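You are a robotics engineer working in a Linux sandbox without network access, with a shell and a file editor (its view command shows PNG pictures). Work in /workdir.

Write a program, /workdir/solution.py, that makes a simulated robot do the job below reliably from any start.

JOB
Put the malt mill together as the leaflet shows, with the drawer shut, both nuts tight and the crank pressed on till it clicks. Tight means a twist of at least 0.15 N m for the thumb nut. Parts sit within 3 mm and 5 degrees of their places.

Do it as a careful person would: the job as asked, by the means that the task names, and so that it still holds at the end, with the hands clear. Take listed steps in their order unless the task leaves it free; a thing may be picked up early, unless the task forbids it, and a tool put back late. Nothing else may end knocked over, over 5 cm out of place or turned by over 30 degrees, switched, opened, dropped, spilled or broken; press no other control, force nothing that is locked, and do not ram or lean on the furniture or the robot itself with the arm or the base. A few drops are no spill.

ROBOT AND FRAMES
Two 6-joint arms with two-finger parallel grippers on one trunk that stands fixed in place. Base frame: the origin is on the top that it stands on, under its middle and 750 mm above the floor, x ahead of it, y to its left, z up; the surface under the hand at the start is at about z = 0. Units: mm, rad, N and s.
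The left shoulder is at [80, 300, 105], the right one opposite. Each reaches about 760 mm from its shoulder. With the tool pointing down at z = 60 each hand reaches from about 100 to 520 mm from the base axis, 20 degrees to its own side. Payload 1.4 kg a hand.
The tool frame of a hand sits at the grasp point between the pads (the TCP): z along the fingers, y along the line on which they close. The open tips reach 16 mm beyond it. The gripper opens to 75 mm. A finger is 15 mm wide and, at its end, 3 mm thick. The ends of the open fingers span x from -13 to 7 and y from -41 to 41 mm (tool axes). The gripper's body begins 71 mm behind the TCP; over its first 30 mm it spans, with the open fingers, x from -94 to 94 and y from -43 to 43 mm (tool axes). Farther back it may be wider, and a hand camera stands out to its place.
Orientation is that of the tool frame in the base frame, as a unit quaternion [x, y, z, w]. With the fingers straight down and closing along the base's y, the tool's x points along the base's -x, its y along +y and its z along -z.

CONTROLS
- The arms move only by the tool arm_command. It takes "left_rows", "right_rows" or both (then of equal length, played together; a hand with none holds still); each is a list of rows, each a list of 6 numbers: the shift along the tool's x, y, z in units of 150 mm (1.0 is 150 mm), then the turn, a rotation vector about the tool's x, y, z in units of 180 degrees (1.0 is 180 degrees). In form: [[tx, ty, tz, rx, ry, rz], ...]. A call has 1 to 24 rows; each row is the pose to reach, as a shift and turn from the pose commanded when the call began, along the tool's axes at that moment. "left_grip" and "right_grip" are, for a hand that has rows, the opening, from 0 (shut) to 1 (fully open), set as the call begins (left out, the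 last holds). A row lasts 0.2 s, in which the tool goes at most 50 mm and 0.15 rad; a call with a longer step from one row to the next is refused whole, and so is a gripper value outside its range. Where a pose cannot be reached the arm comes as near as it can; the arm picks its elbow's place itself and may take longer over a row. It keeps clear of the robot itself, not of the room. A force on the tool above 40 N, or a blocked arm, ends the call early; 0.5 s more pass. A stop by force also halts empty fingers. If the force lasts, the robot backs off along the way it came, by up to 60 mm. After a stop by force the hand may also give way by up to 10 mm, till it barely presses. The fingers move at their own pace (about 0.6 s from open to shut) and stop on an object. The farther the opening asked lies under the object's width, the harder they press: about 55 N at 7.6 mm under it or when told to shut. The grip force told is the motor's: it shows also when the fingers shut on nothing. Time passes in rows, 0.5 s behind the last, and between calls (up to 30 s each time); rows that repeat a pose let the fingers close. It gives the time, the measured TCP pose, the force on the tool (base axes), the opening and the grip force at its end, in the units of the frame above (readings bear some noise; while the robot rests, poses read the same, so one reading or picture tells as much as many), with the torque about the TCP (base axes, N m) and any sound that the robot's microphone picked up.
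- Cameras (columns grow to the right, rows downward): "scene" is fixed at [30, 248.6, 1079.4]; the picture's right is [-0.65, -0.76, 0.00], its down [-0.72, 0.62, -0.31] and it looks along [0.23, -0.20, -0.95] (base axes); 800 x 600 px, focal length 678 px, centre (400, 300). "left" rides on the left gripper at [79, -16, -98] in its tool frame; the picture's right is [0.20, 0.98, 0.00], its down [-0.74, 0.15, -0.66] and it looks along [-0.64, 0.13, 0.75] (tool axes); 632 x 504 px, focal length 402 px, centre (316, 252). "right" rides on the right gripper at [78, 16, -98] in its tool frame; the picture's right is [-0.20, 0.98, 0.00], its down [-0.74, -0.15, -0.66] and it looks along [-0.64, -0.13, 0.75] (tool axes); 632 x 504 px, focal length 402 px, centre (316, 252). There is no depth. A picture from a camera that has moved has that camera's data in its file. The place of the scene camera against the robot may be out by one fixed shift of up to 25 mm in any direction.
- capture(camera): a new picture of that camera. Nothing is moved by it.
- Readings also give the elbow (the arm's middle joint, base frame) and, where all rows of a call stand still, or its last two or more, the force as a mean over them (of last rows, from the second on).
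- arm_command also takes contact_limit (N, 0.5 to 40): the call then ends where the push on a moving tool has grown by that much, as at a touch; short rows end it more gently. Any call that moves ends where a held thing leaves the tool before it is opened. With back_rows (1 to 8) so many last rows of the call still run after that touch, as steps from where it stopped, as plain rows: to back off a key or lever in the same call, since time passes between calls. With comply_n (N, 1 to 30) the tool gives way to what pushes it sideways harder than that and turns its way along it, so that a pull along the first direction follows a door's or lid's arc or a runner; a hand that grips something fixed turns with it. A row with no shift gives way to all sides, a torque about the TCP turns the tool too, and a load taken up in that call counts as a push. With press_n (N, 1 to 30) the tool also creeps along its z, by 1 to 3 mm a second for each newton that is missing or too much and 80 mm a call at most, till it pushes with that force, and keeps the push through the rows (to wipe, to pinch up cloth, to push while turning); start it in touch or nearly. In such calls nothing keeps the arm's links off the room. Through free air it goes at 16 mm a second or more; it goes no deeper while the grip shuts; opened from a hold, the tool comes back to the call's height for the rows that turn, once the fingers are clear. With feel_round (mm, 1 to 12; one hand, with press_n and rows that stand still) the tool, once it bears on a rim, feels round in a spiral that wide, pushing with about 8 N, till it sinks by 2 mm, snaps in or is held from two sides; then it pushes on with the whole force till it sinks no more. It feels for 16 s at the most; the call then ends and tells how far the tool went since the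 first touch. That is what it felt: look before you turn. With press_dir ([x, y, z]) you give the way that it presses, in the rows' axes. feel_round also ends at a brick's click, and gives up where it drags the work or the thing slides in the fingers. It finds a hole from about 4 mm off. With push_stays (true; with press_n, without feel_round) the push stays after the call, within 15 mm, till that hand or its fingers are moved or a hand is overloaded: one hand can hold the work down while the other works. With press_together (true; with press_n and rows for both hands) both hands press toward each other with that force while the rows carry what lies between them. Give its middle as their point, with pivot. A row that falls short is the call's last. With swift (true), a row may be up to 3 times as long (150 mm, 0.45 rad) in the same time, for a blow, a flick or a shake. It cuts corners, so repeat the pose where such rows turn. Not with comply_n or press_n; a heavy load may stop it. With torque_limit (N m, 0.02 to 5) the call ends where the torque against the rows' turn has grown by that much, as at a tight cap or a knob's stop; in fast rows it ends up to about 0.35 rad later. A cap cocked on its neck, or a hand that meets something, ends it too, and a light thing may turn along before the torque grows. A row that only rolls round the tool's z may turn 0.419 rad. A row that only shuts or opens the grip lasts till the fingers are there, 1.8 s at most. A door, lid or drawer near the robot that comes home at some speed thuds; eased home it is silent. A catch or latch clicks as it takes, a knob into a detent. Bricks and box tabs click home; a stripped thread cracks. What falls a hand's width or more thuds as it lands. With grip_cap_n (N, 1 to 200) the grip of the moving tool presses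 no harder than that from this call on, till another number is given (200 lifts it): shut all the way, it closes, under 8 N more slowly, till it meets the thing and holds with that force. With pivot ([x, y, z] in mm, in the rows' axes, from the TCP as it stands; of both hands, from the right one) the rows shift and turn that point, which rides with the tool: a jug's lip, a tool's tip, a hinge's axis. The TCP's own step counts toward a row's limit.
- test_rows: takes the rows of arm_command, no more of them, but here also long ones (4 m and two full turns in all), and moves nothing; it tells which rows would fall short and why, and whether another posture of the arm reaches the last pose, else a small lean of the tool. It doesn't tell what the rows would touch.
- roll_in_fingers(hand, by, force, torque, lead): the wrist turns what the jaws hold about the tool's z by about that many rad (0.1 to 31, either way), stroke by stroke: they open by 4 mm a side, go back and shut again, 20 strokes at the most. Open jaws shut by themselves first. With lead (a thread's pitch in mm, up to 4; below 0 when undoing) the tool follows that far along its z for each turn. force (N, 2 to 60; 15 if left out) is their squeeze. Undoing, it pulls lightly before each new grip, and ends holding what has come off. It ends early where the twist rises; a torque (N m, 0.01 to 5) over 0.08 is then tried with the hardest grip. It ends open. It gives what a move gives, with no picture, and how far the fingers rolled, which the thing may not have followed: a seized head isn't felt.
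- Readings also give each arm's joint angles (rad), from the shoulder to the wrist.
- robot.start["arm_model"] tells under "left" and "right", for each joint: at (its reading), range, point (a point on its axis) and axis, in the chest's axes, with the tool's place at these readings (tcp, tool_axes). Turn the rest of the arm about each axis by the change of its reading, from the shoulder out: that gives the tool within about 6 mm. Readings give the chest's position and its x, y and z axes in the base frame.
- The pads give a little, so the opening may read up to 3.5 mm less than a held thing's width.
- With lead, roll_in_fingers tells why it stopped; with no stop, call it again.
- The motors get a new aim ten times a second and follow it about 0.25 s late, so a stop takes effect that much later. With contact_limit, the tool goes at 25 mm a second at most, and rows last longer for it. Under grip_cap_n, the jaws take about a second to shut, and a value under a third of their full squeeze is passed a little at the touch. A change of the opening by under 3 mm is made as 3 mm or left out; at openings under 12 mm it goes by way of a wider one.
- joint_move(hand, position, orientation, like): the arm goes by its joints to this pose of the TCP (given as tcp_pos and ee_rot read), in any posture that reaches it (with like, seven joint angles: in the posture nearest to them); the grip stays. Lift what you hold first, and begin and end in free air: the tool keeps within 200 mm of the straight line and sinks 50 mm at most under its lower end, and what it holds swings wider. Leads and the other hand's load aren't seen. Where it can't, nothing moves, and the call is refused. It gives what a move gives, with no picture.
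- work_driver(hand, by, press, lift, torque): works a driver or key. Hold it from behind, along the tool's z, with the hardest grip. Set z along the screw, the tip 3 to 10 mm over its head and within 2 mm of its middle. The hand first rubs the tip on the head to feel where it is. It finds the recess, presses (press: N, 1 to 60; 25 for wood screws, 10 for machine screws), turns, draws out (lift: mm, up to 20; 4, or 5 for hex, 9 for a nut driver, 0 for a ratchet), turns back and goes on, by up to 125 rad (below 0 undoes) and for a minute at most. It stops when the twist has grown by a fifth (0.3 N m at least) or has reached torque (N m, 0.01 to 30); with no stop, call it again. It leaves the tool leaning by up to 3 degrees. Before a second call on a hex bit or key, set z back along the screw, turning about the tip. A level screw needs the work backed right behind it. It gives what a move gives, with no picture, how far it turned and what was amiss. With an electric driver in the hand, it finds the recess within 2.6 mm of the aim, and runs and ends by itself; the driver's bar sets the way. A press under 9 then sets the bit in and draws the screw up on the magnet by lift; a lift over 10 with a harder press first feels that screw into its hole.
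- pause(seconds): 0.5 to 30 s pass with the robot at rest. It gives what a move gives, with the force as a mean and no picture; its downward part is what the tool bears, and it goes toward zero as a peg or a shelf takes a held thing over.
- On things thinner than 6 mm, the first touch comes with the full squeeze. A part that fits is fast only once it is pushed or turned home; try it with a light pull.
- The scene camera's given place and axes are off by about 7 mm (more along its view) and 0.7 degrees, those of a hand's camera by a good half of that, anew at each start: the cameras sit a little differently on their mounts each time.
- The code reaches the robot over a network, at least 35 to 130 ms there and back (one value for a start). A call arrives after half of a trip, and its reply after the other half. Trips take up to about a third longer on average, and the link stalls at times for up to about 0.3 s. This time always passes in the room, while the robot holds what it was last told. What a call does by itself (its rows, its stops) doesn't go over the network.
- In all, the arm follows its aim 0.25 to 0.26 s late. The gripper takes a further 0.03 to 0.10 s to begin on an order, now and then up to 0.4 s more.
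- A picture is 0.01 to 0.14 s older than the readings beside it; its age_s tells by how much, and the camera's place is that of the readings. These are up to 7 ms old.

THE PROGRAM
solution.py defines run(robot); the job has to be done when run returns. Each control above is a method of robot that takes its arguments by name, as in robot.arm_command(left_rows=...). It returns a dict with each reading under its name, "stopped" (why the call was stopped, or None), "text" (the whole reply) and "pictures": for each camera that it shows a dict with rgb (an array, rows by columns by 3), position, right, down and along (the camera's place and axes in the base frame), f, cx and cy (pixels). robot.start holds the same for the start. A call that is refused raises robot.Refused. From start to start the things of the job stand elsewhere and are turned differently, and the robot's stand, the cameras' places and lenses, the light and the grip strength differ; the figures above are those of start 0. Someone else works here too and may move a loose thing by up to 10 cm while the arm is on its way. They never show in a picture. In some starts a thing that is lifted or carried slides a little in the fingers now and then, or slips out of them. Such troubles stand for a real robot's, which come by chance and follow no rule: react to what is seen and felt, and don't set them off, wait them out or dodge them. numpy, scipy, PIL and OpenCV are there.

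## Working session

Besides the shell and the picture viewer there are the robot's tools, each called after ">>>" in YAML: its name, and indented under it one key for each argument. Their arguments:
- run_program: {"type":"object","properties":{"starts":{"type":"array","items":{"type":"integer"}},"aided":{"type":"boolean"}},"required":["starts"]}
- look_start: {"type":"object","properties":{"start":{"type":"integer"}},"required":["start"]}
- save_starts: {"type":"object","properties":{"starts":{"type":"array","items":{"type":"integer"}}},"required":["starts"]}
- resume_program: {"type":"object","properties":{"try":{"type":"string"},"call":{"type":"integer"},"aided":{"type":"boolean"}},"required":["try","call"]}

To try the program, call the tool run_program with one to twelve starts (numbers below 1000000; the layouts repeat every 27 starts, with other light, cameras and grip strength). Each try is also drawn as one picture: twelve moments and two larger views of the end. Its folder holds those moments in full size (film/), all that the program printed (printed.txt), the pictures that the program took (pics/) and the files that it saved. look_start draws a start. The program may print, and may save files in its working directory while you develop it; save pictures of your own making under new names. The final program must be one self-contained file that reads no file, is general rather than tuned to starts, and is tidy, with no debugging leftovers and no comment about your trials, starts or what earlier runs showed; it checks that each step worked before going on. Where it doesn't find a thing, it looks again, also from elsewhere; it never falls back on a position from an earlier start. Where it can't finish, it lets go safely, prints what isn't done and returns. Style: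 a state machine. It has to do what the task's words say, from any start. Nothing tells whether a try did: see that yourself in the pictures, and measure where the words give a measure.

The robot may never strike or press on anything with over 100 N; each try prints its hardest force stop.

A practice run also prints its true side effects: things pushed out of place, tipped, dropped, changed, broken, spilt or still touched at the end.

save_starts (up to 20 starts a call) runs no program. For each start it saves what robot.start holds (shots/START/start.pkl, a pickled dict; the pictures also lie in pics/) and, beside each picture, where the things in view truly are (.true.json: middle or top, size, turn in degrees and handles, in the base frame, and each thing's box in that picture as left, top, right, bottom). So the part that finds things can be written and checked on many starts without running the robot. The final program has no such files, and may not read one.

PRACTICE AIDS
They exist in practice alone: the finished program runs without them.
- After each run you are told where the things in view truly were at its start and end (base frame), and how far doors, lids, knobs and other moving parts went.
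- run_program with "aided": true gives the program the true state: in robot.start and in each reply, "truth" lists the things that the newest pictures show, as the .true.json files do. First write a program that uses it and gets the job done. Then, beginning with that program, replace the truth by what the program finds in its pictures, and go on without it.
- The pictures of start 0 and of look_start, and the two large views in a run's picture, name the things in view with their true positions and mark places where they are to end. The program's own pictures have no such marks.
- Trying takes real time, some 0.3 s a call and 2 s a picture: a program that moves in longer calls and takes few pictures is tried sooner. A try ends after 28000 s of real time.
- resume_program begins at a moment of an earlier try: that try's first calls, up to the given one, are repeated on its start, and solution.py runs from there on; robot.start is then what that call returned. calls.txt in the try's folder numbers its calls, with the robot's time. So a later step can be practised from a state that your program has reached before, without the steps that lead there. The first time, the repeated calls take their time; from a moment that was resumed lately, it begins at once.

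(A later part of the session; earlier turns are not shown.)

```bash
cd /workdir; cat src/70_grasps.py src/50_motion.py
```

```text
# --------------------------------------------------------------------------------------- grasps

class Pinch:
    """One way to take a shape: at any of the points, closing along any of the axes on `width` mm.

    The fingers open by `spare` mm a side to come and by 2 mm a side to go.
    """

    def __init__(self, shape, points, axes, width, cost=0.0, spare=8, depths=(3, 8)):
        self.shape, self.points, self.axes, self.depths = shape, points, axes, depths
        self.width, self.cost = width, cost
        self.wide, self.loose, self.shut = width + 2 * spare, max(width + 4, 12), width - 2

    def tools(self):
        """The tool's poses in the shape's axes at which only the pads touch it."""
        tools = []
        for point, axis, sign in itertools.product(self.points, self.axes, (1, -1)):
            first = unit(np.cross(axis, Y if abs(axis[2]) > 0.9 else Z))
            turned = from_axes(np.cross(sign * axis, first), sign * axis, first, point) @ about(Y, np.arange(0, 360, 7.5) * DEG)
            tools += [turned @ back(depth) for depth in self.depths]
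        tools = np.concatenate(tools)
        for opening, distance, need in ((self.width + 1.5, 0, 0.2), (self.loose, 12, 1), (self.wide, 0, 2), (self.wide, 25, 2)):
            for side in SIDES.values():
                balls = hand_balls(side, round(opening))
                centres = apply(tools @ back(distance), balls[:, :3])
                tools = tools[least_gap(centres + 1000 * Z, balls[:, 3], [(self.shape, pose(1000 * Z))]) > need]
        return tools


class Poke:
    """One way to push a shape: with the tips of the shut fingers on the point, along `way`."""
    wide = loose = shut = 0
    STAND_OFF = 6

    def __init__(self, shape, point, way):
        fingers = SIGHTS[SIGHTS @ way > 0.2]
        first = unit(np.cross(fingers, (1, 2, 3)))
        tools = (from_axes(first, np.cross(fingers, first), fingers, point)[:, None] @ about(Z, np.arange(12) * PI / 6)).reshape(-1, 4, 4)
        tips = apply(tools, hand_balls(1, 0)[:12, :3]) - point - 16 * tools[:, None, :3, 2]
        first_tip = tips[np.arange(len(tips)), (tips @ way).argmax(1)]
        tools = pose(-0.5 * first_tip - (0.5 * first_tip @ way + self.STAND_OFF)[:, None] * way) @ tools @ back(16)
        balls = hand_balls(1, 0)
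        room = least_gap(apply(tools, balls[:, :3]) + 1000 * Z, balls[:, 3], [(shape, pose(1000 * Z))])
        self.tools = tools[room > self.STAND_OFF - 0.5]
        self.cost = 2 * (1 - self.tools[:, :3, 2] @ way)


POKES = {DRAWER: [Poke(DRAWER, np.array([0, -81.3, 27.1]), Y)], FRAME: [Poke(FRAME, np.array([-64, -12, 104]), X)],
         CAP: [Poke(CAP, np.array([0, y, 12.1]), -Z) for y in (-12, 12)]}
PINCHES = {
    FRAME: [Pinch(FRAME, [(x, y, 68) for x in range(-24, 25, 6) for y in (-45.5, 45.5)], [Y], 30, 0.5, spare=6, depths=[7]),
            Pinch(FRAME, [(x, y, 90) for x in (-53.2, 53.2) for y in (-12, 0, 12)], [X], 21.7, spare=7, depths=[8])],
    DRAWER: [Pinch(DRAWER, [(x, -54.2, 44) for x in (-15, 0, 15)], [Y], 7.9, depths=[3]),
             Pinch(DRAWER, [(x, y, 41) for x in (-67.7, 67.7) for y in (-35, -20)], [X], 4.8, 0.3, depths=[3])],
    **{shape: [Pinch(shape, [(x, 0, 0)], apply(about(X, np.arange(-2, 3) * PI / 12), Y), 31.8, abs(x) / 30, spare=6, depths=(7, 11))
               for x in (-14, 0, 14)]
       for shape in (SHORT_ROLLER, DRIVE_ROLLER)},
    CAP: [Pinch(CAP, [(0, y, 6) for y in (-12, 12)], [X], 22, depths=(8, 11, 13)),
          Pinch(CAP, [(0, y, 6) for y in (-30, 30)], [X], 22, 0.5, depths=(8, 11, 13)),
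          Pinch(CAP, [(0, y, 6) for y in (-34, 34)], [Z], 12.1, 1.0, spare=6, depths=(6, 10)),
          Pinch(CAP, [(0, 0, -11)], [Y], 43, 1.0, spare=6, depths=(9, 12))],
    NUT: [Pinch(NUT, [(0, 0, 2.4)], apply(about(Z, np.arange(12) * PI / 12), X), 21, depths=(8, 11)),
          Pinch(NUT, [(0, 0, 0)], [Z], 15, 0.5, spare=6, depths=[11])],
    CRANK: [Pinch(CRANK, [(16.3, 0, -24)], [X], 6.6, spare=5, depths=(7, 10)),
            Pinch(CRANK, [(16.3, 0, -40)], [X], 6.6, 0.5, spare=5, depths=(7, 10)),
            Pinch(CRANK, [(42, 0, -73.2)], [Z], 22, 1.5)],
    HOPPER: [Pinch(HOPPER, [(x, y, 134) for x in (-58.3, 58.3) for y in (-15, 0, 15)], [X], 3.3, depths=[7]),
             Pinch(HOPPER, [(x, y, 134) for x in (-15, 0, 15) for y in (-58.3, 58.3)], [Y], 3.3, depths=[7])],
    LID: [Pinch(LID, [(0, 0, 25.3)], apply(about(Z, np.arange(12) * PI / 12), X), 22.8, depths=(5, 9))],
}


class Seat:
    """Where a thing is to go: any of the `poses` on `base` (None for the table), at their costs.

    It comes in straight from the shift `way`, and may be let go short of home by any of `shorts` mm.
    `detours` are further poses, in its own axes at home, through which the hand must be able to take it;
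    `lean` is the most that the tool may lean there.
    """

    def __init__(self, base, poses, way, shorts=(0,), costs=0, detours=(), lean=PI):
        self.base, self.poses, self.shorts, self.lean = base, np.reshape(poses, (-1, 4, 4)), np.array(shorts, float), lean
        self.length, self.out = norm(np.array(way, float)), unit(np.array(way, float))
        self.costs, self.detours = np.broadcast_to(costs, len(self.poses)), np.reshape(detours, (-1, 4, 4))

    @property
    def way_in(self):
        return -(self.base.pose[:3, :3] @ self.out if self.base else self.out)

    def along(self, homes, distances):
        """The thing's poses on the table when it is that far from home."""
        poses = pose(np.multiply.outer(distances, self.out)) @ homes
        return self.base.pose @ poses if self.base else poses


Move = collections.namedtuple("Move", "cost hand pinch grasp home short")
NO_MOVE = Move(np.inf, *[None] * 5)
APPROACH, LIFT, RETREAT = 50, 35, 30
REGRASP_COST, NO_WAY = 3, 50


def cheapest(moves):
    return min(moves, key=lambda move: move.cost, default=NO_MOVE)


def strain(hand, tools):
    """A cost for each row of tool poses, from their lean and the joints' room, and the postures."""
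    q = hand.model.solve(tools)
    room = joint_room(q).min(-1)
    lean = np.arccos(np.clip(-tools[..., 0, 2, 2], -1, 1))
    reach = np.maximum(norm(tools[..., 0, :2, 3] - LINK_ENDS[0, :2] * (1, hand.side)) - 350, 0)
    return np.where(room > JOINT_SPARE, 0.6 * lean ** 2 + reach / 300 + 0.06 / np.maximum(room, JOINT_SPARE), np.inf), q


def crowding(hand, q, opening, ignore, need):
    """A cost for each row of postures, from how near the hand comes to other things."""
    room = hand.clearance(q.reshape(-1, 6), opening, [*ignore, hand.other]).reshape(q.shape[:-1]).min(-1)
    return np.where(room > need, 2 / np.clip(room, 0.8, 8), np.inf)


def approach_path(tools):
    return np.stack([tools, tools @ back(15), tools @ back(APPROACH), pose(LIFT * Z) @ tools], -3)


def pick_costs(hand, thing, pinch, tools, need=1.2):
    """What it costs to take the thing with the tool at each of these poses."""
    costs, q = strain(hand, approach_path(tools))
    for postures, opening in ((q[:, :3], pinch.wide), (q[:, :1], pinch.shut)):
        rows = np.isfinite(costs)
        if rows.any():
            costs[rows] += crowding(hand, postures[rows], opening, [thing], need) / 2
    return costs


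def placings(hand, thing, pinch, grasps, costs, seat, slack=0.0, need=0.8):
    """For each grasp, which costs `costs` to begin with, the cheapest Move that ends at the seat.

    Moves that would cost `slack` more than the best one are passed over.
    """
    homes, shorts = (a.ravel() for a in np.meshgrid(np.arange(len(seat.poses)), seat.shorts))
    distances = shorts[:, None] + np.outer(seat.length - shorts, [0, 0.25, 0.6, 1])
    path = np.concatenate([seat.along(seat.poses[homes, None], distances), seat.along(seat.poses[homes, None], 0) @ seat.detours], 1)
    fixed = seat.costs[homes] + 4 * (shorts - shorts.min()) / seat.length
    if seat.base:
        points = apply(path, thing.shape.skin[::3]).reshape(len(path), -1, 3)
        fixed[least_gap(points, np.zeros(points.shape[1]), hand.world.obstacles([thing, *hand.world.mill])) < 0] = np.inf
    tools = path @ grasps[:, None, None]
    more, q = strain(hand, np.concatenate([tools, tools[:, :, :1] @ back(RETREAT)], 2))
    least = np.where(-tools[:, :, 0, 2, 2] >= np.cos(seat.lean), costs[:, None] + more + fixed, np.inf)
    order = np.argsort(least, axis=None)[:min(np.isfinite(least).sum(), 2400)]
    total = np.full(least.shape, np.inf)
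    for k in range(0, len(order), 80):
        g, t = np.unravel_index(order[k:k + 80], least.shape)
        if least[g[0], t[0]] + 0.5 > total.min() + slack:
            break
        total[g, t] = least[g, t] + (crowding(hand, q[g, t], pinch.loose, [thing], need) + crowding(hand, q[g, t, :1], pinch.shut, [thing], need)) / 2
    return [Move(row[t], hand, pinch, grasp, seat.poses[homes[t]], shorts[t]) for row, t, grasp in zip(total, total.argmin(1), grasps)]


def plan(hands, thing, seat, ways=PINCHES):
    """The cheapest way to take the thing to the seat in one grasp; its cost is inf if there is none."""
    best = NO_MOVE
    for pinch, hand in itertools.product(ways[thing.shape], hands):
        costs = pick_costs(hand, thing, pinch, thing.pose @ pinch.tools) + pinch.cost
        rows = costs < best.cost - 0.5
        if rows.any():
            best = cheapest([best, *placings(hand, thing, pinch, pinch.tools[rows], costs[rows], seat)])
    return best


def plan_held(hand, seat):
    """The cheapest way to the seat for what the hand holds."""
    return placings(hand, hand.load, hand.pinch, inv(hand.load.local)[None], np.zeros(1), seat, need=-0.7)[0]


def stopovers(hands, thing, rests, seat):
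    """A seat of poses at which to put the thing down, each costed by the rest of the way from there, in one or two more grasps.

    `rests` has a row of poses for each side that the thing can lie on.
    """
    # A nut may be let go tipped, which lets the hand turn it farther over; it then drops flat.
    tips = np.array([0, -1, 1] if thing.shape is NUT else [0])
    rests = rests @ about(Y, 18 * DEG * tips)[:, None, None]
    lowest = apply(rests, thing.shape.corners)[..., 2].min(-1)
    rests[..., 2, 3] += lowest[0] - lowest
    taking, placing = [], []
    for pinch, hand in itertools.product(PINCHES[thing.shape], hands):
        balls = hand_balls(hand.side, round(pinch.wide))
        tools = pinch.tools if thing.shape is not NUT else pinch.tools[np.abs(pinch.tools[:, 1:3, 1]).max(1) > 0.999]
        costs = np.full((*rests.shape[:3], len(tools)), np.inf)
        for k in np.ndindex(rests.shape[:2]):
            room = least_gap(apply(pose(-lowest[0, k[1], 0] * Z) @ rests[k][0] @ tools, balls[:, :3]), balls[:, 3], [])
            costs[k][:, room > 1.5] = strain(hand, approach_path(rests[k][:, None] @ tools[room > 1.5]))[0] + 2 / np.minimum(room[room > 1.5], 8)
        rows = np.isfinite(costs).any((0, 1, 2))
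        if rows.any():
            taking.append(costs[..., rows].reshape(len(tips), -1, rows.sum()) + pinch.cost)
            placing += [move.cost for move in placings(hand, thing, pinch, tools[rows], np.zeros(rows.sum()), seat, slack=2)]
    taking = np.concatenate(taking, 2)
    direct = (taking[0] + placing).min(1)
    onward = np.minimum(direct, (taking[0] + (taking + direct[:, None]).min((0, 1))).min(1) + REGRASP_COST)
    return Seat(None, rests, 25 * Z, costs=np.add.outer(0.5 * np.abs(tips), np.minimum(onward, NO_WAY) + REGRASP_COST).ravel())


Handover = collections.namedtuple("Handover", "cost giving taking place")
NO_HANDOVER = Handover(np.inf, NO_MOVE, NO_MOVE, None)
MEETING_LOW, MEETING_HIGH = (200, -120, 200), (420, 120, 380)
HANDS_APART = 30


def handover(thing, holds, seat):
    """The cheapest way to pass the thing in mid-air from one of the `holds`, Moves of one hand, to the other hand and so to the seat."""
    def few(moves):
        moves = sorted((move for move in moves if np.isfinite(move.cost)), key=lambda move: move.cost)
        return moves[:40] + moves[40:240:5]

    def hands_at(moves):
        balls = np.array([hand_balls(move.hand.side, round(move.pinch.wide)) for move in moves])
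        balls = balls[:, (balls[0, :, 3] > 0) | (np.arange(balls.shape[1]) % 3 == 0)]
        return apply(np.array([move.grasp for move in moves]), balls[..., :3]), balls[0, :, 3]

    holds, best = few(holds), NO_HANDOVER
    takes = holds and few(move for pinch in PINCHES[thing.shape]
                          for move in placings(holds[0].hand.other, thing, pinch, pinch.tools, np.full(len(pinch.tools), pinch.cost), seat, 3))
    if not takes:
        return best
    (centres, radii), theirs = hands_at(holds), hands_at(takes)
    apart = np.array([ball_gap(own[None], radii, *theirs) for own in centres])
    costs = np.add.outer([move.cost for move in holds], [move.cost for move in takes]) + REGRASP_COST
    costs += np.where(apart > HANDS_APART, 10 / np.maximum(apart - HANDS_APART + 5, 5), np.inf)
    places = pose(RANDOM.uniform(MEETING_LOW, MEETING_HIGH, (3000, 3)), Rotation.from_quat(RANDOM.normal(size=(3000, 4))).as_rotvec())
    for k in np.argsort(costs, axis=None)[:20]:
        pair = holds[k // len(takes)], takes[k % len(takes)]
        if costs.flat[k] + 0.5 > best.cost:
            break
        postures = [move.hand.model.solve(places[:, None] @ move.grasp @ back(np.array([0, APPROACH]))) for move in pair]
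        room = np.minimum(*(joint_room(q).min(1) for q in postures))
        rows = np.argsort(-room)[:min((room > 0.1).sum(), 20)]
        if len(rows):
            free = np.minimum(*(move.hand.clearance(q[rows, 0], move.pinch.wide, [thing, move.hand.other]) for move, q in zip(pair, postures)))
            arms = [move.hand.balls(q[rows, 0], move.pinch.wide) for move, q in zip(pair, postures)]
            more = np.where((free > 2 * FREE) & (ball_gap(*arms[0], *arms[1]) > HANDS_APART - 6), 0.1 / room[rows], np.inf)
            best = cheapest([best, Handover(costs.flat[k] + more.min(), *pair, places[rows[more.argmin()]])])
    return best


def plan_handover(hand, thing, seat):
    """The Move with which this hand best picks the thing up for the other to take it on, costed to the seat."""
    best = handover(thing, [Move(cost + pinch.cost, hand, pinch, grasp, None, 0) for pinch in PINCHES[thing.shape]
                            for cost, grasp in zip(pick_costs(hand, thing, pinch, thing.pose @ pinch.tools), pinch.tools)], seat)
    return best.giving._replace(cost=best.cost)


# --------------------------------------------------------------------------------------- motion

FAR = 40          # clearances beyond this are not worked out
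FREE = 10         # the clearance kept in free air
BODY_SPARE = 16   # the robot keeps its hands, as it reads them, this far from its body
JOINT_SPARE = 0.03


class Hand:
    """One arm with its gripper and camera."""

    def __init__(self, world, name):
        self.world, self.name, self.side = world, name, SIDES[name]
        self.model = ArmModel(world.belief, self.side, np.zeros(6))
        self.take_readings(world.robot.start)
        self.told_mount = inv(self.told_pose) @ told_camera(world.robot.start["pictures"][name])
        self.camera = Thing(world.belief, name + " camera", None, self.model, self.told_mount, spread((2.7, 2.7, 5), 0.3 * DEG))
        self.lens = Lens(world.robot.start["pictures"][name])
        self.load, self.pinch, self.aim, self.spring, self.stopped = None, None, self.q, np.zeros(6), None

    @property
    def pose(self):
        return self.model.pose

    @property
    def other(self):
        return next(hand for hand in self.world.hands if hand is not self)

    @property
    def lag(self):
        """How far the TCP trails its aim."""
        return (links(self.side, self.q + self.spring)[-1] - links(self.side, self.q)[-1])[:3, 3]

    def take_readings(self, reply):
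        self.told_pose = links(self.side, np.delete(reply[self.name + "_joint angles"], 2))[-1]
        self.told_pose[:3, 3] = reply[self.name + "_tcp_pos"]
        self.q = joints_for(self.side, self.told_pose)
        self.model.set_joints(self.q)
        self.opening = reply[self.name + "_gripper_width"]
        self.force = np.array(reply.get(self.name + "_mean force", reply[self.name + "_contact_force"]))
        self.torque = np.array(reply[self.name + "_ft_torque"])

    # ---- what is in the way

    def balls(self, q, opening=None):
        """Centres and radii of balls that cover the arm; those far from the fingertips have some to spare."""
        chain = self.model.links(q)
        hand = hand_balls(self.side, round(self.opening if opening is None else opening))
        arm = np.stack([apply(chain[link], np.array(point)) for link, point, _ in ARM_BALLS], -2)
        radii = np.r_[hand[:, 3] + np.clip(-0.06 * hand[:, 2], 0, 5), [radius + 5 for _, _, radius in ARM_BALLS]]
        return np.concatenate([apply(chain[-1], hand[:, :3]), arm], -2), radii

    def clearance(self, q, opening=None, ignore=(), extra=()):
        """The least gap between the arm, at each of the postures q, and anything else."""
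        centres, radii = self.balls(q, opening)
        solids = self.world.obstacles(ignore=[*ignore, self.load]) + list(extra)
        room = least_gap(centres, radii, solids)
        outer, upper = slice(0, -len(ARM_BALLS)), slice(-len(ARM_BALLS), 5 - len(ARM_BALLS))
        big = radii > 8
        as_read = apply(pose(1000 * Z) @ links(self.side, q)[-1] @ inv(self.model.tool(q)), centres[:, outer])
        room = np.minimum(room, least_gap(as_read, radii[outer] + BODY_SPARE, [(FIXTURES, pose(1000 * Z))]))
        room = np.minimum(room, ball_gap(centres[:, outer][:, big[outer]], radii[outer][big[outer]], centres[:, upper], radii[upper]))
        if self.other not in ignore:
            theirs, their_radii = self.other.balls(self.other.q[None])
            mine, those = big | (np.arange(len(radii)) % 7 == 0), (their_radii > 8) | (np.arange(len(their_radii)) % 7 == 0)
            room = np.minimum(room, ball_gap(centres[:, mine], radii[mine], theirs[:, those], their_radii[those]) - 25)
        return room

    def load_clearance(self, q, ignore=()):
        if not self.load:
            return np.full(len(q), FAR)
        points = apply(self.model.tool(q) @ self.load.local, self.load.shape.skin)
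        solids = self.world.obstacles(ignore=[*ignore, self.load]) + [(FIXTURES, np.eye(4))]
        theirs, their_radii = self.other.balls(self.other.q[None])
        room = ball_gap(points[:, ::9], 0, theirs[:, their_radii > 8], their_radii[their_radii > 8])
        return np.minimum(room, least_gap(points, np.zeros(points.shape[1]), solids))

    def room(self, q):
        return np.minimum(self.clearance(q), self.load_clearance(q))

    def raised(self, q, height):
        """A posture near q that has the TCP about that much higher."""
        nudges = np.eye(6)[:3] * 0.01
        slope = (links(self.side, q + nudges)[-1] - links(self.side, q)[-1])[:, :3, 3]
        return q + np.linalg.solve(slope @ slope.T + 0.1 * np.eye(3), slope @ Z * height) @ nudges

    def route(self, goal):
        """Postures that lead to `goal` through free air: a straight way if there is one, else two random trees."""
        start = self.q
        ends = np.array([start, goal])
        end_room = np.minimum(self.room(ends) - 2.5, FREE)

        def free(a, b):
            steps = np.linspace(a, b, int(np.abs(b - a) @ (45, 45, 35, 25, 20, 12)) + 2)
            need = np.minimum(FREE, (end_room + 40 * norm(steps[:, None] - ends)).min(1))
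            return all((self.room(steps[k::3]) >= need[k::3]).all() for k in range(min(3, len(steps))))

        if free(start, goal):
            return [goal]
        trees = [[(start, None)], [(goal, None)]]
        for k in range(500):
            tree, other = trees[k % 2], trees[1 - k % 2]
            if k < 12 or k % 8 < 2:
                near = tree[-1]
                aim = self.raised(near[0], 30)
            else:
                aim = start + (goal - start) * RANDOM.uniform() + (0, -0.25, -0.1, -0.1, 0, 0) + RANDOM.normal(size=6) * (0.15 + k / 500)
                near = min(tree, key=lambda node: norm(node[0] - aim))
                aim = near[0] + (aim - near[0]) * min(1, RANDOM.uniform(0.1, 0.8) / norm(aim - near[0]))
            aim = np.clip(aim, JOINT_LOW + JOINT_SPARE, JOINT_HIGH - JOINT_SPARE)
            if not free(near[0], aim):
                continue
            tree.append((aim, near))
            meet = min(other, key=lambda node: norm(node[0] - aim))
            if free(aim, meet[0]):
                halves = [[], []]
                for half, node in zip(halves, (tree[-1], meet) if k % 2 == 0 else (meet, tree[-1])):
                    while node:
                        half.append(node[0])
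                        node = node[1]
                rest, way = halves[0][::-1] + halves[1], []
                while len(rest) > 1:
                    rest = rest[next((j for j in range(len(rest) - 1, 1, -1) if free(rest[0], rest[j])), 1):]
                    way.append(rest[0])
                return way
        raise NoWay(f"the {self.name} arm finds no free way")

    # ---- moving

    def play(self, postures, springs=None, opening=None, **options):
        """Sends the postures as rows.  Returns whether they ran without a stop.

        The soft joints trail `self.aim`: by some sag, and by `self.spring`, which has built up since it was last
        set to nought.  Each posture is aimed beyond by as much, or else by the sag and its own one of the `springs`.
        """
        aims, sag = postures + (self.spring if springs is None else springs), self.aim - self.q - self.spring
        for part in np.split(aims, range(24, len(aims), 24)):
            rows = log(inv(links(self.side, self.aim)[-1]) @ links(self.side, part + sag)[-1])
            options[self.name + "_rows"] = (rows / np.repeat([150, PI], 3)).tolist()
            if opening is not None:
                options[self.name + "_grip"] = float(np.clip(opening / FULL_OPENING, 0, 1))
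            try:
                reply = self.world.robot.arm_command(**options)
            except self.world.robot.Refused as refusal:
                raise Setback(f"a move was refused: {refusal}")
            for hand in self.world.hands:
                hand.take_readings(reply)
            self.aim, self.spring, self.stopped = part[-1] + sag, part[-1] - self.q, reply["stopped"]
            halted = [hand for hand in self.world.hands if self.stopped or f"{hand.name} hand out of reach" in reply["text"]]
            for hand in halted:      # the robot has taken its aim back to where the arm is
                hand.aim, hand.spring = hand.q, np.zeros(6)
            self.world.hear(reply)
            if self in halted:
                break
        return not self.stopped

    def follow(self, postures, pace=1.0, **options):
        """Moves through the postures, easing in and out; at pace 1 the tool goes 35 mm a row."""
        dense = np.vstack([np.linspace(a, b, int(norm(b - a) * 100) + 2) for a, b in itertools.pairwise([self.q, *postures])])
        tools = links(self.side, dense)[-1]
        far, turn = gap(tools[:-1], tools[1:])
        gone = np.r_[0, np.cumsum(np.maximum(far / 35, turn / 0.11) / pace)]
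        rows = int(gone[-1] * 1.15 + 1.7)
        shares = np.arange(1, rows + 1) / rows
        marks = gone[-1] * (shares - 0.14 * np.sin(2 * PI * shares) / (2 * PI))
        return self.play(np.stack([np.interp(marks, gone, column) for column in dense.T], -1), **options)

    def exert(self, tools, force, torque=np.zeros(3)):
        """Moves through the true poses `tools`, after changing the push that it feels to this force and torque."""
        q, now = self.model.solve(tools), self.q
        if joint_room(q).min() < -0.03:
            raise Setback(f"the {self.name} arm cannot reach along its line")
        self.spring = sprung(self.side, now, -self.force, -self.torque)
        springs = sprung(self.side, q, force, torque)
        extra = int(np.abs(springs[0] - self.spring).max() / 0.03)
        return self.play(np.vstack([np.tile(now, (extra, 1)), q]), np.vstack([np.linspace(self.spring, springs[0], extra + 1)[1:], springs]))

    def bear(self, force, point):
        """Adds this force, as if applied at the point, to its push."""
        q, more = self.q, sprung(self.side, self.q, force, np.cross(point - self.pose[:3, 3], force) / 1000)
        return self.play(np.tile(q, (3, 1)), self.spring + np.outer([0.5, 1, 1], more))

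    def relax(self, share=1.0):
        """Takes back this share of the push that it has built up."""
        springs = np.linspace(self.spring, (1 - share) * self.spring, int(np.abs(self.spring).max() / 0.03) + 2)[1:]
        self.play(np.tile(self.q, (len(springs), 1)), springs)

    def travel(self, goal):
        """Goes through free air to the posture `goal`."""
        if joint_room(goal) < -0.01:
            raise Setback(f"the {self.name} arm cannot reach where it is to go")
        for attempt in range(3):
            self.spring = np.zeros(6)
            done = self.follow(self.route(goal), 0.75 if self.load else 1.0)
            if TRACE: dev_travel(self, goal)
            if done and np.abs(self.q - goal).max() < (5 if attempt else 3) * DEG:
                return
            if not done and "left the tool" not in self.stopped:
                break
        raise Setback(f"the {self.name} arm was held up on its way")

    def line(self, target, speed=15, **options):
        """Takes the tool straight to the true pose `target`, at `speed` mm a row."""
        far, turn = gap(self.pose, target)
        postures = self.model.solve(between(self.pose, target, np.linspace(0, 1, int(far / 5 + turn / 0.03) + 2)[1:]))
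        if joint_room(postures).min() < -0.01:
            raise Setback(f"the {self.name} arm cannot reach along its line")
        return self.follow(postures, speed / 35, **options)

    def withdraw(self, tool, distance):
        """Draws the fingers straight back from the pose `tool`; what the arm cannot do of that, it goes up instead."""
        postures = self.model.solve(tool @ back(np.linspace(0, distance, 9)[1:]))
        postures = [self.q, *postures[np.cumprod(joint_room(postures) > -0.01) > 0]]
        self.follow([*postures, self.raised(postures[-1], distance * (9 - len(postures)) / 8)], 0.25)

    def settle(self, target, within=0.4, tries=4):
        """Corrects for the joints' lag till the tool rests at `target`."""
        for _ in range(tries):
            far, turn = gap(self.pose, target)
            if far + 40 * turn < within or not self.line(target):
                break

    def grip(self, opening, force=200):
        for _ in range(3):
            if abs(opening - self.opening) < 1.5 or self.play(np.tile(self.q, (2, 1)), opening=opening, grip_cap_n=force):
                break

    # ---- looking

    def snap(self):
        picture = self.world.robot.capture(camera=self.name)["pictures"][self.name]
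        self.q = joints_for(self.side, told_camera(picture) @ inv(self.told_mount))
        self.model.set_joints(self.q)
        return View(self, picture["rgb"], self.q, self.opening)

    def viewpoints(self, targets, distances, flattest, count):
        """Up to `count` free postures from which the camera looks at one of the targets."""
        n = 25 * count
        down = np.arccos(RANDOM.uniform(np.cos(flattest), 1, n))
        sight = apply(about(Z, RANDOM.uniform(0, 2 * PI, n)) @ about(Y, down), -Z)
        across = unit(np.cross(sight, RANDOM.normal(size=(n, 3))))
        eye = RANDOM.choice(targets, n) - sight * RANDOM.uniform(*distances, (n, 1))
        cameras = from_axes(across, np.cross(sight, across), sight, eye) @ about(X, RANDOM.uniform(-20, -8, n) * DEG)
        q = self.model.solve(cameras @ inv(self.camera.local))
        q = q[(joint_room(q) > 0.1) & (np.abs(q[:, 4] - PI / 2) < 1.2)][:count]
        return q[self.room(q) > FREE + 8] if len(q) else q

    def shows(self, q, points, solids):
        """For each posture and point, whether the camera would see the point."""
        cameras = self.model.tool(q) @ self.camera.local
        free = self.lens.free_of([(gripper(round(self.opening)), inv(self.camera.local))])
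        shown = self.lens.read(free, self.lens.pixels(apply(inv(cameras), points)))
        for row, eye in zip(shown, cameras[:, :3, 3]):
            for shape, T in solids:
                near = np.nonzero(row & (norm(np.cross(unit(points - eye), apply(T, shape.middle) - eye)) < shape.radius))[0]
                if len(near):
                    row[near] = ~shape.hides(apply(inv(T), eye), apply(inv(T), points[near]))
        return shown


def least_gap(centres, radii, solids):
    """For each row of balls, the least gap to the table and to the solids, given as (shape, pose)."""
    room = np.minimum((centres[..., 2] - radii).min(-1), FAR)
    low, high = centres.min(1) - radii.max(), centres.max(1) + radii.max()
    for shape, T in solids:
        corners = apply(T, shape.corners)
        rows = np.nonzero(((low < corners.max(0) + FAR) & (high > corners.min(0) - FAR)).all(1))[0]
        local = apply(inv(T), centres[rows])
        beyond = np.maximum(shape.low - local, local - shape.high).max(-1) - radii
        row, ball = np.nonzero(beyond < room[rows, None])
        if len(row):
            np.minimum.at(room, rows[row], shape.heights(local[row, ball]).min(1) - radii[ball])
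    return room


def ball_gap(centres, radii, others, other_radii):
    square = (centres ** 2).sum(-1)[..., None] + (others ** 2).sum(-1)[:, None] - 2 * centres @ np.swapaxes(others, 1, 2)
    return (np.sqrt(np.maximum(square, 0)) - np.reshape(radii, (-1, 1)) - other_radii).min((1, 2))
```

```bash
cd /workdir; cat src/60_world.py
```

```text
# ---------------------------------------------------------------------------------------- world

UNEXPLORED = Shape([box((100, 700), (-650, 650), (0, 70), PAPER), box((160, 700), (-220, 220), (0, 160), PAPER),
                    box((250, 700), (-420, 420), (0, 160), PAPER),
                    hull([(x, y, z) for x, z in ((440, 0), (570, 275), (800, 275), (800, 0)) for y in (-420, 420)], PAPER)], step=100)
TABLE_SPOTS = np.array([(x, y, 20) for x in range(140, 541, 40) for y in range(-600, 601, 40)], float)
TABLE_LOW, TABLE_HIGH = (100, -600), (560, 600)
FLATNESS = np.diag([0, 0, 1 / 0.3, 1 / (0.05 * DEG), 1 / (0.05 * DEG), 0]) ** 2
GOOD_FIT, SURE_FIT = 0.3, 0.45
TRACE = None
SURPRISE = 40     # a match farther than this from the belief (chi squared) is taken for a false one
NUDGED, SLID, SLIPPED = spread(4, 5 * DEG), spread((4, 4, 0), (0, 0, 4 * DEG)), spread((3, 0.3, 3), np.array([2, 5, 2]) * DEG)
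PARKED = np.array([-0.25, -0.45, 1.45, 1.25, PI / 2, 0])
MODEL_DOUBT = spread(0.25, 0.15 * DEG)
SIZE_DOUBT = 0.2  # how far a model's size may be off, which shows as an error in depth


class World:
    """The robot and all it knows of the things on the table."""

    def __init__(self, robot):
        self.robot, self.belief = robot, Belief()
        self.hands = [Hand(self, name) for name in SIDES]
        self.things = []
        self.frame, self.leaflet = self.add("frame", FRAME), self.add("leaflet", LEAFLET)
        self.drawer, self.lid, self.hopper = self.add("drawer", DRAWER), self.add("lid", LID), self.add("hopper", HOPPER)
        self.boards = [self.add("roller board", ROLLER_BOARD), self.add("hopper board", HOPPER_BOARD)]
        self.rollers = [self.add("drive roller", DRIVE_ROLLER), self.add("short roller", SHORT_ROLLER)]
        self.crank = self.add("crank", CRANK)
        self.caps = [self.add(f"cap {k}", CAP) for k in (1, 2)]
        self.nuts = [self.add(f"nut {k}", NUT) for k in (1, 2)]
        self.standing, self.scenery, self.fitted = [self.frame, *self.boards], [self.leaflet, *self.boards], []
        self.explored, self.sounds, self.mirages, self.unknown = False, "", [], []

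    def add(self, name, shape):
        self.things.append(Thing(self.belief, name, shape))
        return self.things[-1]

    def hear(self, reply):
        self.sounds += str(reply.get("heard", ""))
        for hand in self.hands:
            thing = hand.load
            if thing and hand.opening < 0.4 * hand.pinch.width:
                hand.load, hand.model.burden = None, 0
                thing.lose()
                raise Setback(f"the {thing.name} slipped out of the fingers")

    def solids(self, but=None):
        return [(thing.shape, thing.pose) for thing in self.things if thing.known and thing is not but]

    @property
    def mill(self):
        """The frame and all that has been put on it."""
        return [thing for thing in self.things if thing.rides_on(self.frame)]

    def obstacles(self, ignore=()):
        known = [(thing.shape, thing.pose) for thing in self.things if thing.known and thing not in ignore]
        return known + [(shape, np.eye(4)) for shape in self.unknown]

    @contextlib.contextmanager
    def wary(self, space):
        """For a while, keeps the arms out of a space where things may be that have not been seen."""
        self.unknown = [space]
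        try:
            yield
        finally:
            self.unknown = []

    def match(self, views, shape, guess, J, solids):
        """Fits a shape near the guess, whose doubt is that of J @ the belief's errors."""
        cov = shape.moves @ (self.belief.cov(J) + MODEL_DOUBT) @ shape.moves
        to_middle = adjoint(pose(-apply(guess, shape.middle)) @ guess)
        loose = to_middle @ cov @ to_middle.T
        slack = np.sqrt(np.diag(loose) @ np.repeat([1, shape.radius ** 2 / 3], 3))
        starts = [guess]
        if slack > 2.5:
            starts += [*search(shape, guess[None], loose, views, 0.4 * slack, keep=1 + int(slack > 10)),
                       *guess @ exp(RANDOM.multivariate_normal(np.zeros(6), cov, 3 * int(slack > 5)))]
        depth = np.r_[apply(inv(guess), views[0].camera[:3, 3]) - shape.middle, 0, 0, 0] * SIZE_DOUBT / shape.radius
        fit = max((Fit(shape, start, guess, cov, views, solids, MODEL_DOUBT + np.outer(depth, depth)) for start in starts),
                  key=lambda fit: fit.quality)
        fit.slack, fit.off = slack, log(inv(guess) @ fit.pose)
        if fit.amount:
            off = log(inv(guess) @ fit.pose)
            if off @ np.linalg.solve(cov + np.linalg.inv(fit.information + np.linalg.inv(spread(100, 1))), off) > SURPRISE:
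                fit.quality = 0
        return fit

    def take_in(self, fit, guess, J):
        self.belief.learn(J, fit.information, fit.pull + fit.information @ log(inv(guess) @ fit.pose))

    def measure(self, view, thing, least, shift=0):
        """Matches the thing to the view, where it is believed to be or else within `shift` (a covariance) of that.

        A good match goes into the belief.  If it took the shift, the arms' calibration may be to blame as well.
        """
        view.hand.model.set_joints(view.q)
        view.place()
        J = thing.seen_from(view.hand.camera)[1]
        solids = self.solids(but=thing) + view.intruders
        fit = self.match([view], thing.shape, thing.pose, J, solids)
        if np.any(shift) and fit.quality < SURE_FIT:
            before = self.belief.P.copy()
            thing.doubt(shift)
            for hand in self.hands:
                hand.model.doubt()
            wider = self.match([view], thing.shape, thing.pose, J, solids)
            if wider.quality > max(fit.quality + 0.1, least) and wider.amount > 8 + 0.55 * thing.shape.radius:
                fit = wider
            else:
                self.belief.P = before
        fit.good = fit.amount > 12 and fit.quality > least * np.clip(0.4 + 4.7 / fit.amount ** 0.5, 0.7, 1)
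        thing.denied = fit.amount > 30 and fit.quality < 0.1
        if fit.good:
            self.take_in(fit, thing.pose, J)
            view.place()
        if TRACE: TRACE(view, thing, fit)
        return fit

    def look(self, hand, *things, afar=False):
        """Takes a picture and measures the things in it, which may have been nudged; returns those that were made out."""
        view = hand.snap()
        view.intruders = [(gripper(round(hand.other.opening)), hand.other.pose)]
        return [thing for thing in things
                if self.measure(view, thing, *((SURE_FIT, 9 * self.nudge(thing)) if afar else (GOOD_FIT, self.nudge(thing)))).good]

    def nudge(self, thing):
        """How the thing may have moved unnoticed, as a covariance."""
        if isinstance(thing.parent, ArmModel):
            return adjoint(inv(thing.local)) @ SLIPPED @ adjoint(inv(thing.local)).T
        return SLID if thing in self.standing else 0 * NUDGED if thing in self.fitted else NUDGED

    def candidates(self, thing, views, low, high, loose=None):
        """The best fits of a thing that lies loose between the table's points `low` and `high`."""
        shape, step, solids = thing.shape, 3 + 0.16 * thing.shape.radius, self.solids(but=thing)
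        places = np.array(list(itertools.product(*(np.arange(a, b + step, step) for a, b in zip(low, high)), [0 if thing in self.standing else 7])))
        places = places[np.abs(places[:, 1]) < TABLE_HIGH[1] + 20 - 0.6 * shape.radius]
        for view in views:      # the boards' holders look like a nut, but bear other parts
            view.overlook([(other, T) for other, T in solids if shape is NUT or other.materials[0] != BOARD])
        seeds = []
        for up in shape.ups:
            rests = shape.resting(up, 1.3 * step)
            hearts = places + apply(rests[0], shape.pieces[0].mean(0))
            hints = pooled([view.colour_scores(shape.materials[0], hearts, step / 2, shape.radius) for view in views])
            chosen = np.argsort(-hints)[:min(2000, 20000 // len(rests) // len(shape.ups))]
            seeds.append((pose(places[chosen, None]) @ rests).reshape(-1, 4, 4))
        seeds, fits = np.concatenate(seeds), []
        if loose is None:
            lift, tip = (2, 0.01) if thing in self.standing else (8, min(0.2, 14 / shape.radius))
            loose = spread((step, step, lift), (tip, tip, step / shape.radius))

        def try_out(starts):
            fits.extend(rough_fit(shape, T, views, solids) for T in starts if not sunk(shape, T, solids))
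            fits.sort(key=lambda fit: -self.credit(thing, fit))

        def near(poses):
            return norm(apply(seeds, shape.middle)[:, None, :2] - apply(poses, shape.middle)[:, :2]).min(1) < 10 + 0.55 * shape.radius

        if thing.last_pose is not None:
            try_out([thing.last_pose, search(shape, thing.last_pose[None], loose / 4, views, 0.2 * step)[0]])
        if shape.spin is X and self.boards[0].known:
            try_out(search(shape, T[None], loose / 4, views, 0.2 * step)[0] for T in self.boards[0].pose @ CRADLES)
        fresh = np.ones(len(seeds), bool)
        for _ in range(3):
            peaks = search(shape, seeds[fresh], loose, views, 0.55 * step, keep=5)
            try_out(peaks)
            fresh &= ~near(peaks)
            if fresh.sum() < 50 or fits and self.credit(thing, fits[0]) > SURE_FIT:
                break
        if fits and len(shape.ups) > 1 and near(fits[0].pose[None]).any():
            try_out(search(shape, seeds[near(fits[0].pose[None])], loose, views, 0.4 * step, keep=4))
        if fits and shape.spin is None:
            bulk = apply(fits[0].pose, shape.spots.mean(0))
            try_out(search(shape, T[None], loose / 4, views, 0.2 * step)[0] for T in pose(bulk) @ QUARTER_TURNS[1:] @ pose(-bulk) @ fits[0].pose)
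        if self.explored:
            try_out([self.laid_flat(shape, fit.pose) for fit in fits[:3]])
        return fits

    def laid_flat(self, shape, T):
        """T, tipped onto the nearest side that the shape can lie on, and set on the ground."""
        T = levelled(T @ pose(shape.middle), max(shape.ups, key=lambda up: T[2, :3] @ up)) @ pose(-shape.middle)
        corners = apply(T, shape.corners)
        return pose((self.ground(corners) - corners[:, 2]).max() * Z) @ T

    def credit(self, thing, fit):
        """A fit's merit, less if it is sunk in the ground, and for each time that such a thing was looked for there in vain."""
        middle, corners = apply(fit.pose, thing.shape.middle), apply(fit.pose, thing.shape.corners)
        depth = (self.ground(corners) - corners[:, 2]).max() * self.explored
        return fit.merit / (1 + (max(depth, 0) / (6 + thing.shape.radius / 12)) ** 4) * 0.75 ** sum(shape is thing.shape and norm(spot - middle) < 8 for shape, spot in self.mirages)

    def beyond_boards(self, points):
        """How far each point is outside the nearest board's edge."""
        return np.min([(np.abs(apply(inv(board.pose), points))[:, :2] - board.shape.high[:2]).max(1) for board in self.boards if board.known]
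                      + [np.full(len(points), np.inf)], 0)

    def ground(self, points):
        return BOARD_TOP * (self.beyond_boards(points) < 0)

    def miss(self, thing):
        """The thing has not been made out where it was believed to be; unless a look from afar shows it, it is lost."""
        thing.confirmed = not thing.confirmed and self.confirm(thing)
        if not thing.confirmed:
            self.mirages.append((thing.shape, thing.middle))
            thing.lose()
        raise Setback(f"the {thing.name} is not where it was")

    def confirm(self, thing):
        """Looks at a thing from afar, allowing for a small move.  Returns whether it was clearly made out."""
        sights, spot = [], thing.middle
        for hand in 2 * sorted((hand for hand in self.hands if not hand.load), key=lambda hand: -hand.side * spot[1]):
            if not hand.other.load:
                self.park(hand.other)
            if self.observe(hand, [thing], spot, away_from=sights, afar=True):
                return True
            sights.append(unit(spot - hand.camera.pose[:3, 3]))
        return False

    def adopt(self, thing, fit):
        """Takes the fit as the thing's pose, which is then only as sure as the camera that saw it best."""
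        view = fit.views[0]
        view.hand.model.set_joints(view.q)
        thing.put(inv(view.camera) @ fit.pose, spread(1.5, 1.5 / thing.shape.radius), view.hand.camera)
        self.leave(thing)
        view.hand.model.set_joints(view.hand.q)

    def leave(self, thing):
        """From now on the thing stays where it is on the table; if it is one that stands flat, that is a measurement."""
        before = self.belief.P
        for _ in range(3 if thing in self.standing else 0):
            self.belief.P = before.copy()
            flat = levelled(pose((0, 0, -thing.pose[2, 3])) @ thing.pose)
            self.belief.learn(thing.jacobian(), FLATNESS, FLATNESS @ log(inv(thing.pose) @ flat))
        thing.attach(None)

    def find(self, thing, views, low=TABLE_LOW, high=TABLE_HIGH, least=0.35):
        """Searches the views for a thing, between the table's points `low` and `high`.  Returns whether it was found."""
        thing.put(None, 0)
        if thing in self.rollers and not any(roller.known for roller in self.rollers):
            self.find_rollers(views, low, high, 0.75 * least)
        else:
            self.find_one(thing, views, low, high, least * (0.4 if thing in self.scenery else 1))
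        return thing.known

    def find_one(self, thing, views, low, high, least):
        fits = self.candidates(thing, views, low, high)
        if TRACE: dev_found(self, thing, fits)
        if fits and thing.last_pose is None:
            thing.last_pose = fits[0].pose
        if fits and self.credit(thing, fits[0]) > least:
            self.adopt(thing, fits[0])

    def find_rollers(self, views, *bounds):
        """The short roller's model fits both; the drive roller is the one on which the long shaft fits best."""
        drive, short = self.rollers
        drive.shape = SHORT_ROLLER
        for roller in self.rollers:
            self.find_one(roller, views, *bounds)
        drive.shape = DRIVE_ROLLER
        if not (drive.known and short.known):
            for roller in self.rollers:
                roller.lose()
            return
        others = [(shape, T) for shape, T in self.solids() if shape.spin is not X]
        plain = [rough_fit(SHORT_ROLLER, roller.pose, views, others) for roller in self.rollers]
        long = [(rough_fit(DRIVE_ROLLER, plain[k].pose @ turn, views, others), k) for k in (0, 1) for turn in HALF_TURN]
        fit, k = max(long, key=lambda option: option[0].quality / max(plain[option[1]].quality, 0.1))
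        self.adopt(drive, fit)
        self.adopt(short, plain[1 - k])

    def share_seen(self, view, thing):
        return view.unhidden(apply(thing.pose, thing.shape.spots[::8]), view.blockers([])).mean()

    def calibrate(self, views, things, rounds):
        """Measures the things in all views, the clearest matches first; each round is (least share in sight, least quality)."""
        done = []
        for share, least in rounds:
            for view, thing in itertools.product(views, things):
                if thing.known and (view, thing) not in done and self.share_seen(view, thing) > share:
                    if self.measure(view, thing, least).good:
                        done.append((view, thing))
        for view in views:
            view.place()
        for hand in self.hands:
            hand.model.set_joints(hand.q)
        return done

    def first_sight(self, views):
        """Finds the frame while the arms are still far from calibrated, in whichever single view shows it best."""
        middle = TABLE_SPOTS[np.abs(TABLE_SPOTS[:, 1]) < 250] + 80 * Z
        best = sorted(views, key=lambda view: -np.maximum(view.colour_scores(GREEN, middle, 6, FRAME.radius), 0).sum())[:4]
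        fits = [fit for view in best for fit in self.candidates(self.frame, [view], (200, -260), (500, 260), spread(20, (0.06, 0.06, 0.15)))]
        fit = max(fits, key=lambda fit: fit.merit * min(fit.amount, 200), default=None)
        if fit and fit.quality > 0.35:
            self.adopt(self.frame, fit)
        return self.frame.known

    def face_frame(self, views):
        """The frame looks much the same from behind; this settles which side is its front."""
        front, back = (rough_fit(FRAME, T, views, self.solids(but=self.frame)) for T in self.frame.pose @ HALF_TURN)
        if back.quality > front.quality:
            self.frame.relabel(HALF_TURN[1])
        return abs(back.quality - front.quality)

    def learn_mount(self, views):
        """The open fingers, the same in all of a camera's pictures, show how it sits."""
        hand = views[0].hand
        J = -adjoint(hand.camera.local) @ np.eye(len(self.belief.P))[hand.camera.at]
        fit = self.match([View(hand, view.rgb, hand.q, None) for view in views], OPEN_FINGERS, hand.pose, J, [])
        if fit.quality > GOOD_FIT / 2:
            self.take_in(fit, hand.pose, J)
        return fit

    def rise(self, hand):
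        """Lifts the fingertips straight up from where they start, leaning the tool only as far as the reach asks."""
        start = hand.pose
        lean = unit(np.cross(start[:3, 3] - LINK_ENDS[0] * (1, hand.side, 1), Z))
        postures = []
        for height in np.linspace(start[2, 3], 230, 8)[1:]:
            tools = pose(np.r_[start[:2, 3], height], np.multiply.outer(np.arange(0, 60) * DEG, lean)) @ pose(-start[:3, 3]) @ start
            q = hand.model.solve(tools)
            postures.append(q[np.argmax(joint_room(q) > 0.08)])
        hand.follow(postures, 0.6)

    def tour(self, hand, spots, count, earlier=(), distances=(250, 480)):
        """Takes `count` pictures that, with the earlier ones, show the spots several times, from near and from above."""
        def worth_of(cameras):
            sight = spots - cameras[..., None, :3, 3]
            return np.clip(-400 * sight[..., 2] / norm(sight) ** 2, 0, 1) ** 2

        wanted, stops = np.ones(len(spots)), []
        for view in earlier:
            wanted *= 1 - 0.7 * worth_of(view.camera) * view.unhidden(spots, view.blockers(self.solids()))
        q = hand.viewpoints(RANDOM.choice(spots, 200, p=wanted / wanted.sum()), distances, 50 * DEG, 500)
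        worth = worth_of(hand.model.tool(q) @ hand.camera.local) * hand.shows(q, spots, self.solids())
        for _ in range(count if len(q) else 0):
            best = np.argmax(worth @ wanted)
            stops.append(q[best])
            wanted *= 1 - 0.7 * worth[best]
            worth *= np.minimum(norm(q - q[best]), 1)[:, None]
        views = []
        while stops:
            with contextlib.suppress(NoWay):
                hand.travel(stops.pop(np.argmin(norm(np.array(stops) - hand.q))))
                views.append(hand.snap())
        return views

    def relocate(self, thing):
        """Searches for a thing round where it was last, then farther and farther off."""
        thing.lose()
        last = pose(300 * X) if thing.last_pose is None else thing.last_pose
        views, height = [], np.ptp(thing.shape.corners[:, 2]) + 45
        for reach, count, least in ((130, 3, 0.35), (260, 4, 0.33), (1200, 8, 0.25)):
            spots = TABLE_SPOTS[norm(TABLE_SPOTS[:, :2] - last[:2, 3]) < reach + thing.shape.radius / 2]
            fresh = []
            for hand in self.hands:
                own = spots[spots[:, 1] * hand.side > -130]
                if not hand.load and len(own) > 0.5 * len(spots):
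                    with self.wary(Shape([box((100, 650), (-650, 650), (0, height), PAPER)], step=100)):
                        self.park(hand.other)
                        hand.grip(FULL_OPENING)
                        fresh += self.tour(hand, own, count, views + fresh, (200 + thing.shape.radius, 330 + thing.shape.radius))
            self.calibrate(fresh, self.standing, [(0.2, 0.35)])
            views += fresh
            if fresh and self.find(thing, views, spots[:, :2].min(0) - 20, spots[:, :2].max(0) + 20, least):
                if thing is self.frame and last[:3, 0] @ thing.pose[:3, 0] < 0:      # it looks much the same from behind
                    thing.relabel(HALF_TURN[1])
                return
        raise Setback(f"the {thing.name} is not found")

    def observe(self, hand, things, spot, avoid=(), away_from=(), afar=False):
        """Brings the free hand's camera to where it sees the spot best, across the given lines of sight, and measures the things.

        `avoid` are postures that the other arm is about to take.  From `afar` it takes in a whole thing, and allows for more of a move.
        """
        hand.grip(FULL_OPENING)
        q = hand.viewpoints([spot], np.array([150, 330]) + afar * things[0].shape.radius, (50 if afar else 70) * DEG, 600)
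        avoid = np.array([hand.other.q, *avoid])
        if not len(q):
            return []
        theirs, radii = hand.other.balls(avoid)
        theirs, radii = theirs[:, radii > 8].reshape(1, -1, 3), np.tile(radii[radii > 8], len(avoid))
        mine, my_radii = hand.balls(q)
        q = q[ball_gap(mine[:, ::3], my_radii[::3], theirs, radii) > 50]
        if not len(q):
            return []
        solids = self.solids() + [(gripper(round(hand.other.opening)), hand.other.pose)]
        sight = spot - (hand.model.tool(q) @ hand.camera.local)[:, :3, 3]
        worth = np.min([norm(np.cross(unit(sight), line)) for line in away_from] + [np.ones(len(q))], 0) / norm(sight)
        for thing in things:
            points = apply(thing.pose, thing.shape.spots + 1.5 * thing.shape.spot_faces)
            nearest = np.argsort(norm(points - spot))
            worth *= np.sqrt(hand.shows(q, points[nearest[:120:4]], solids).mean(1) * hand.shows(q, points[nearest[::16]], solids).mean(1))
        worth *= np.exp(-0.1 * norm(q - hand.q))
        for best in np.argsort(-worth)[:3]:
            with contextlib.suppress(NoWay):
                hand.travel(q[best])
                return self.look(hand, *things, afar=afar)
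        return []

    def park(self, hand):
        if norm(hand.q - PARKED) > 0.1:
            hand.travel(PARKED)


def sunk(shape, T, solids):
    """Whether a shape at T would be deep in the table or in one of the solids."""
    points = apply(T, shape.spots[::4] - shape.spot_faces[::4])
    inside = np.any([other.heights(apply(inv(at), points)).min(1) < 0 for other, at in solids], 0)
    return np.mean(inside | (points[:, 2] < -4)) > 0.35


def rough_fit(shape, T, views, solids):
    return Fit(shape, T, T, spread(3, 3 / shape.radius), views, solids, spread(1.2, 0.3 * DEG))
```

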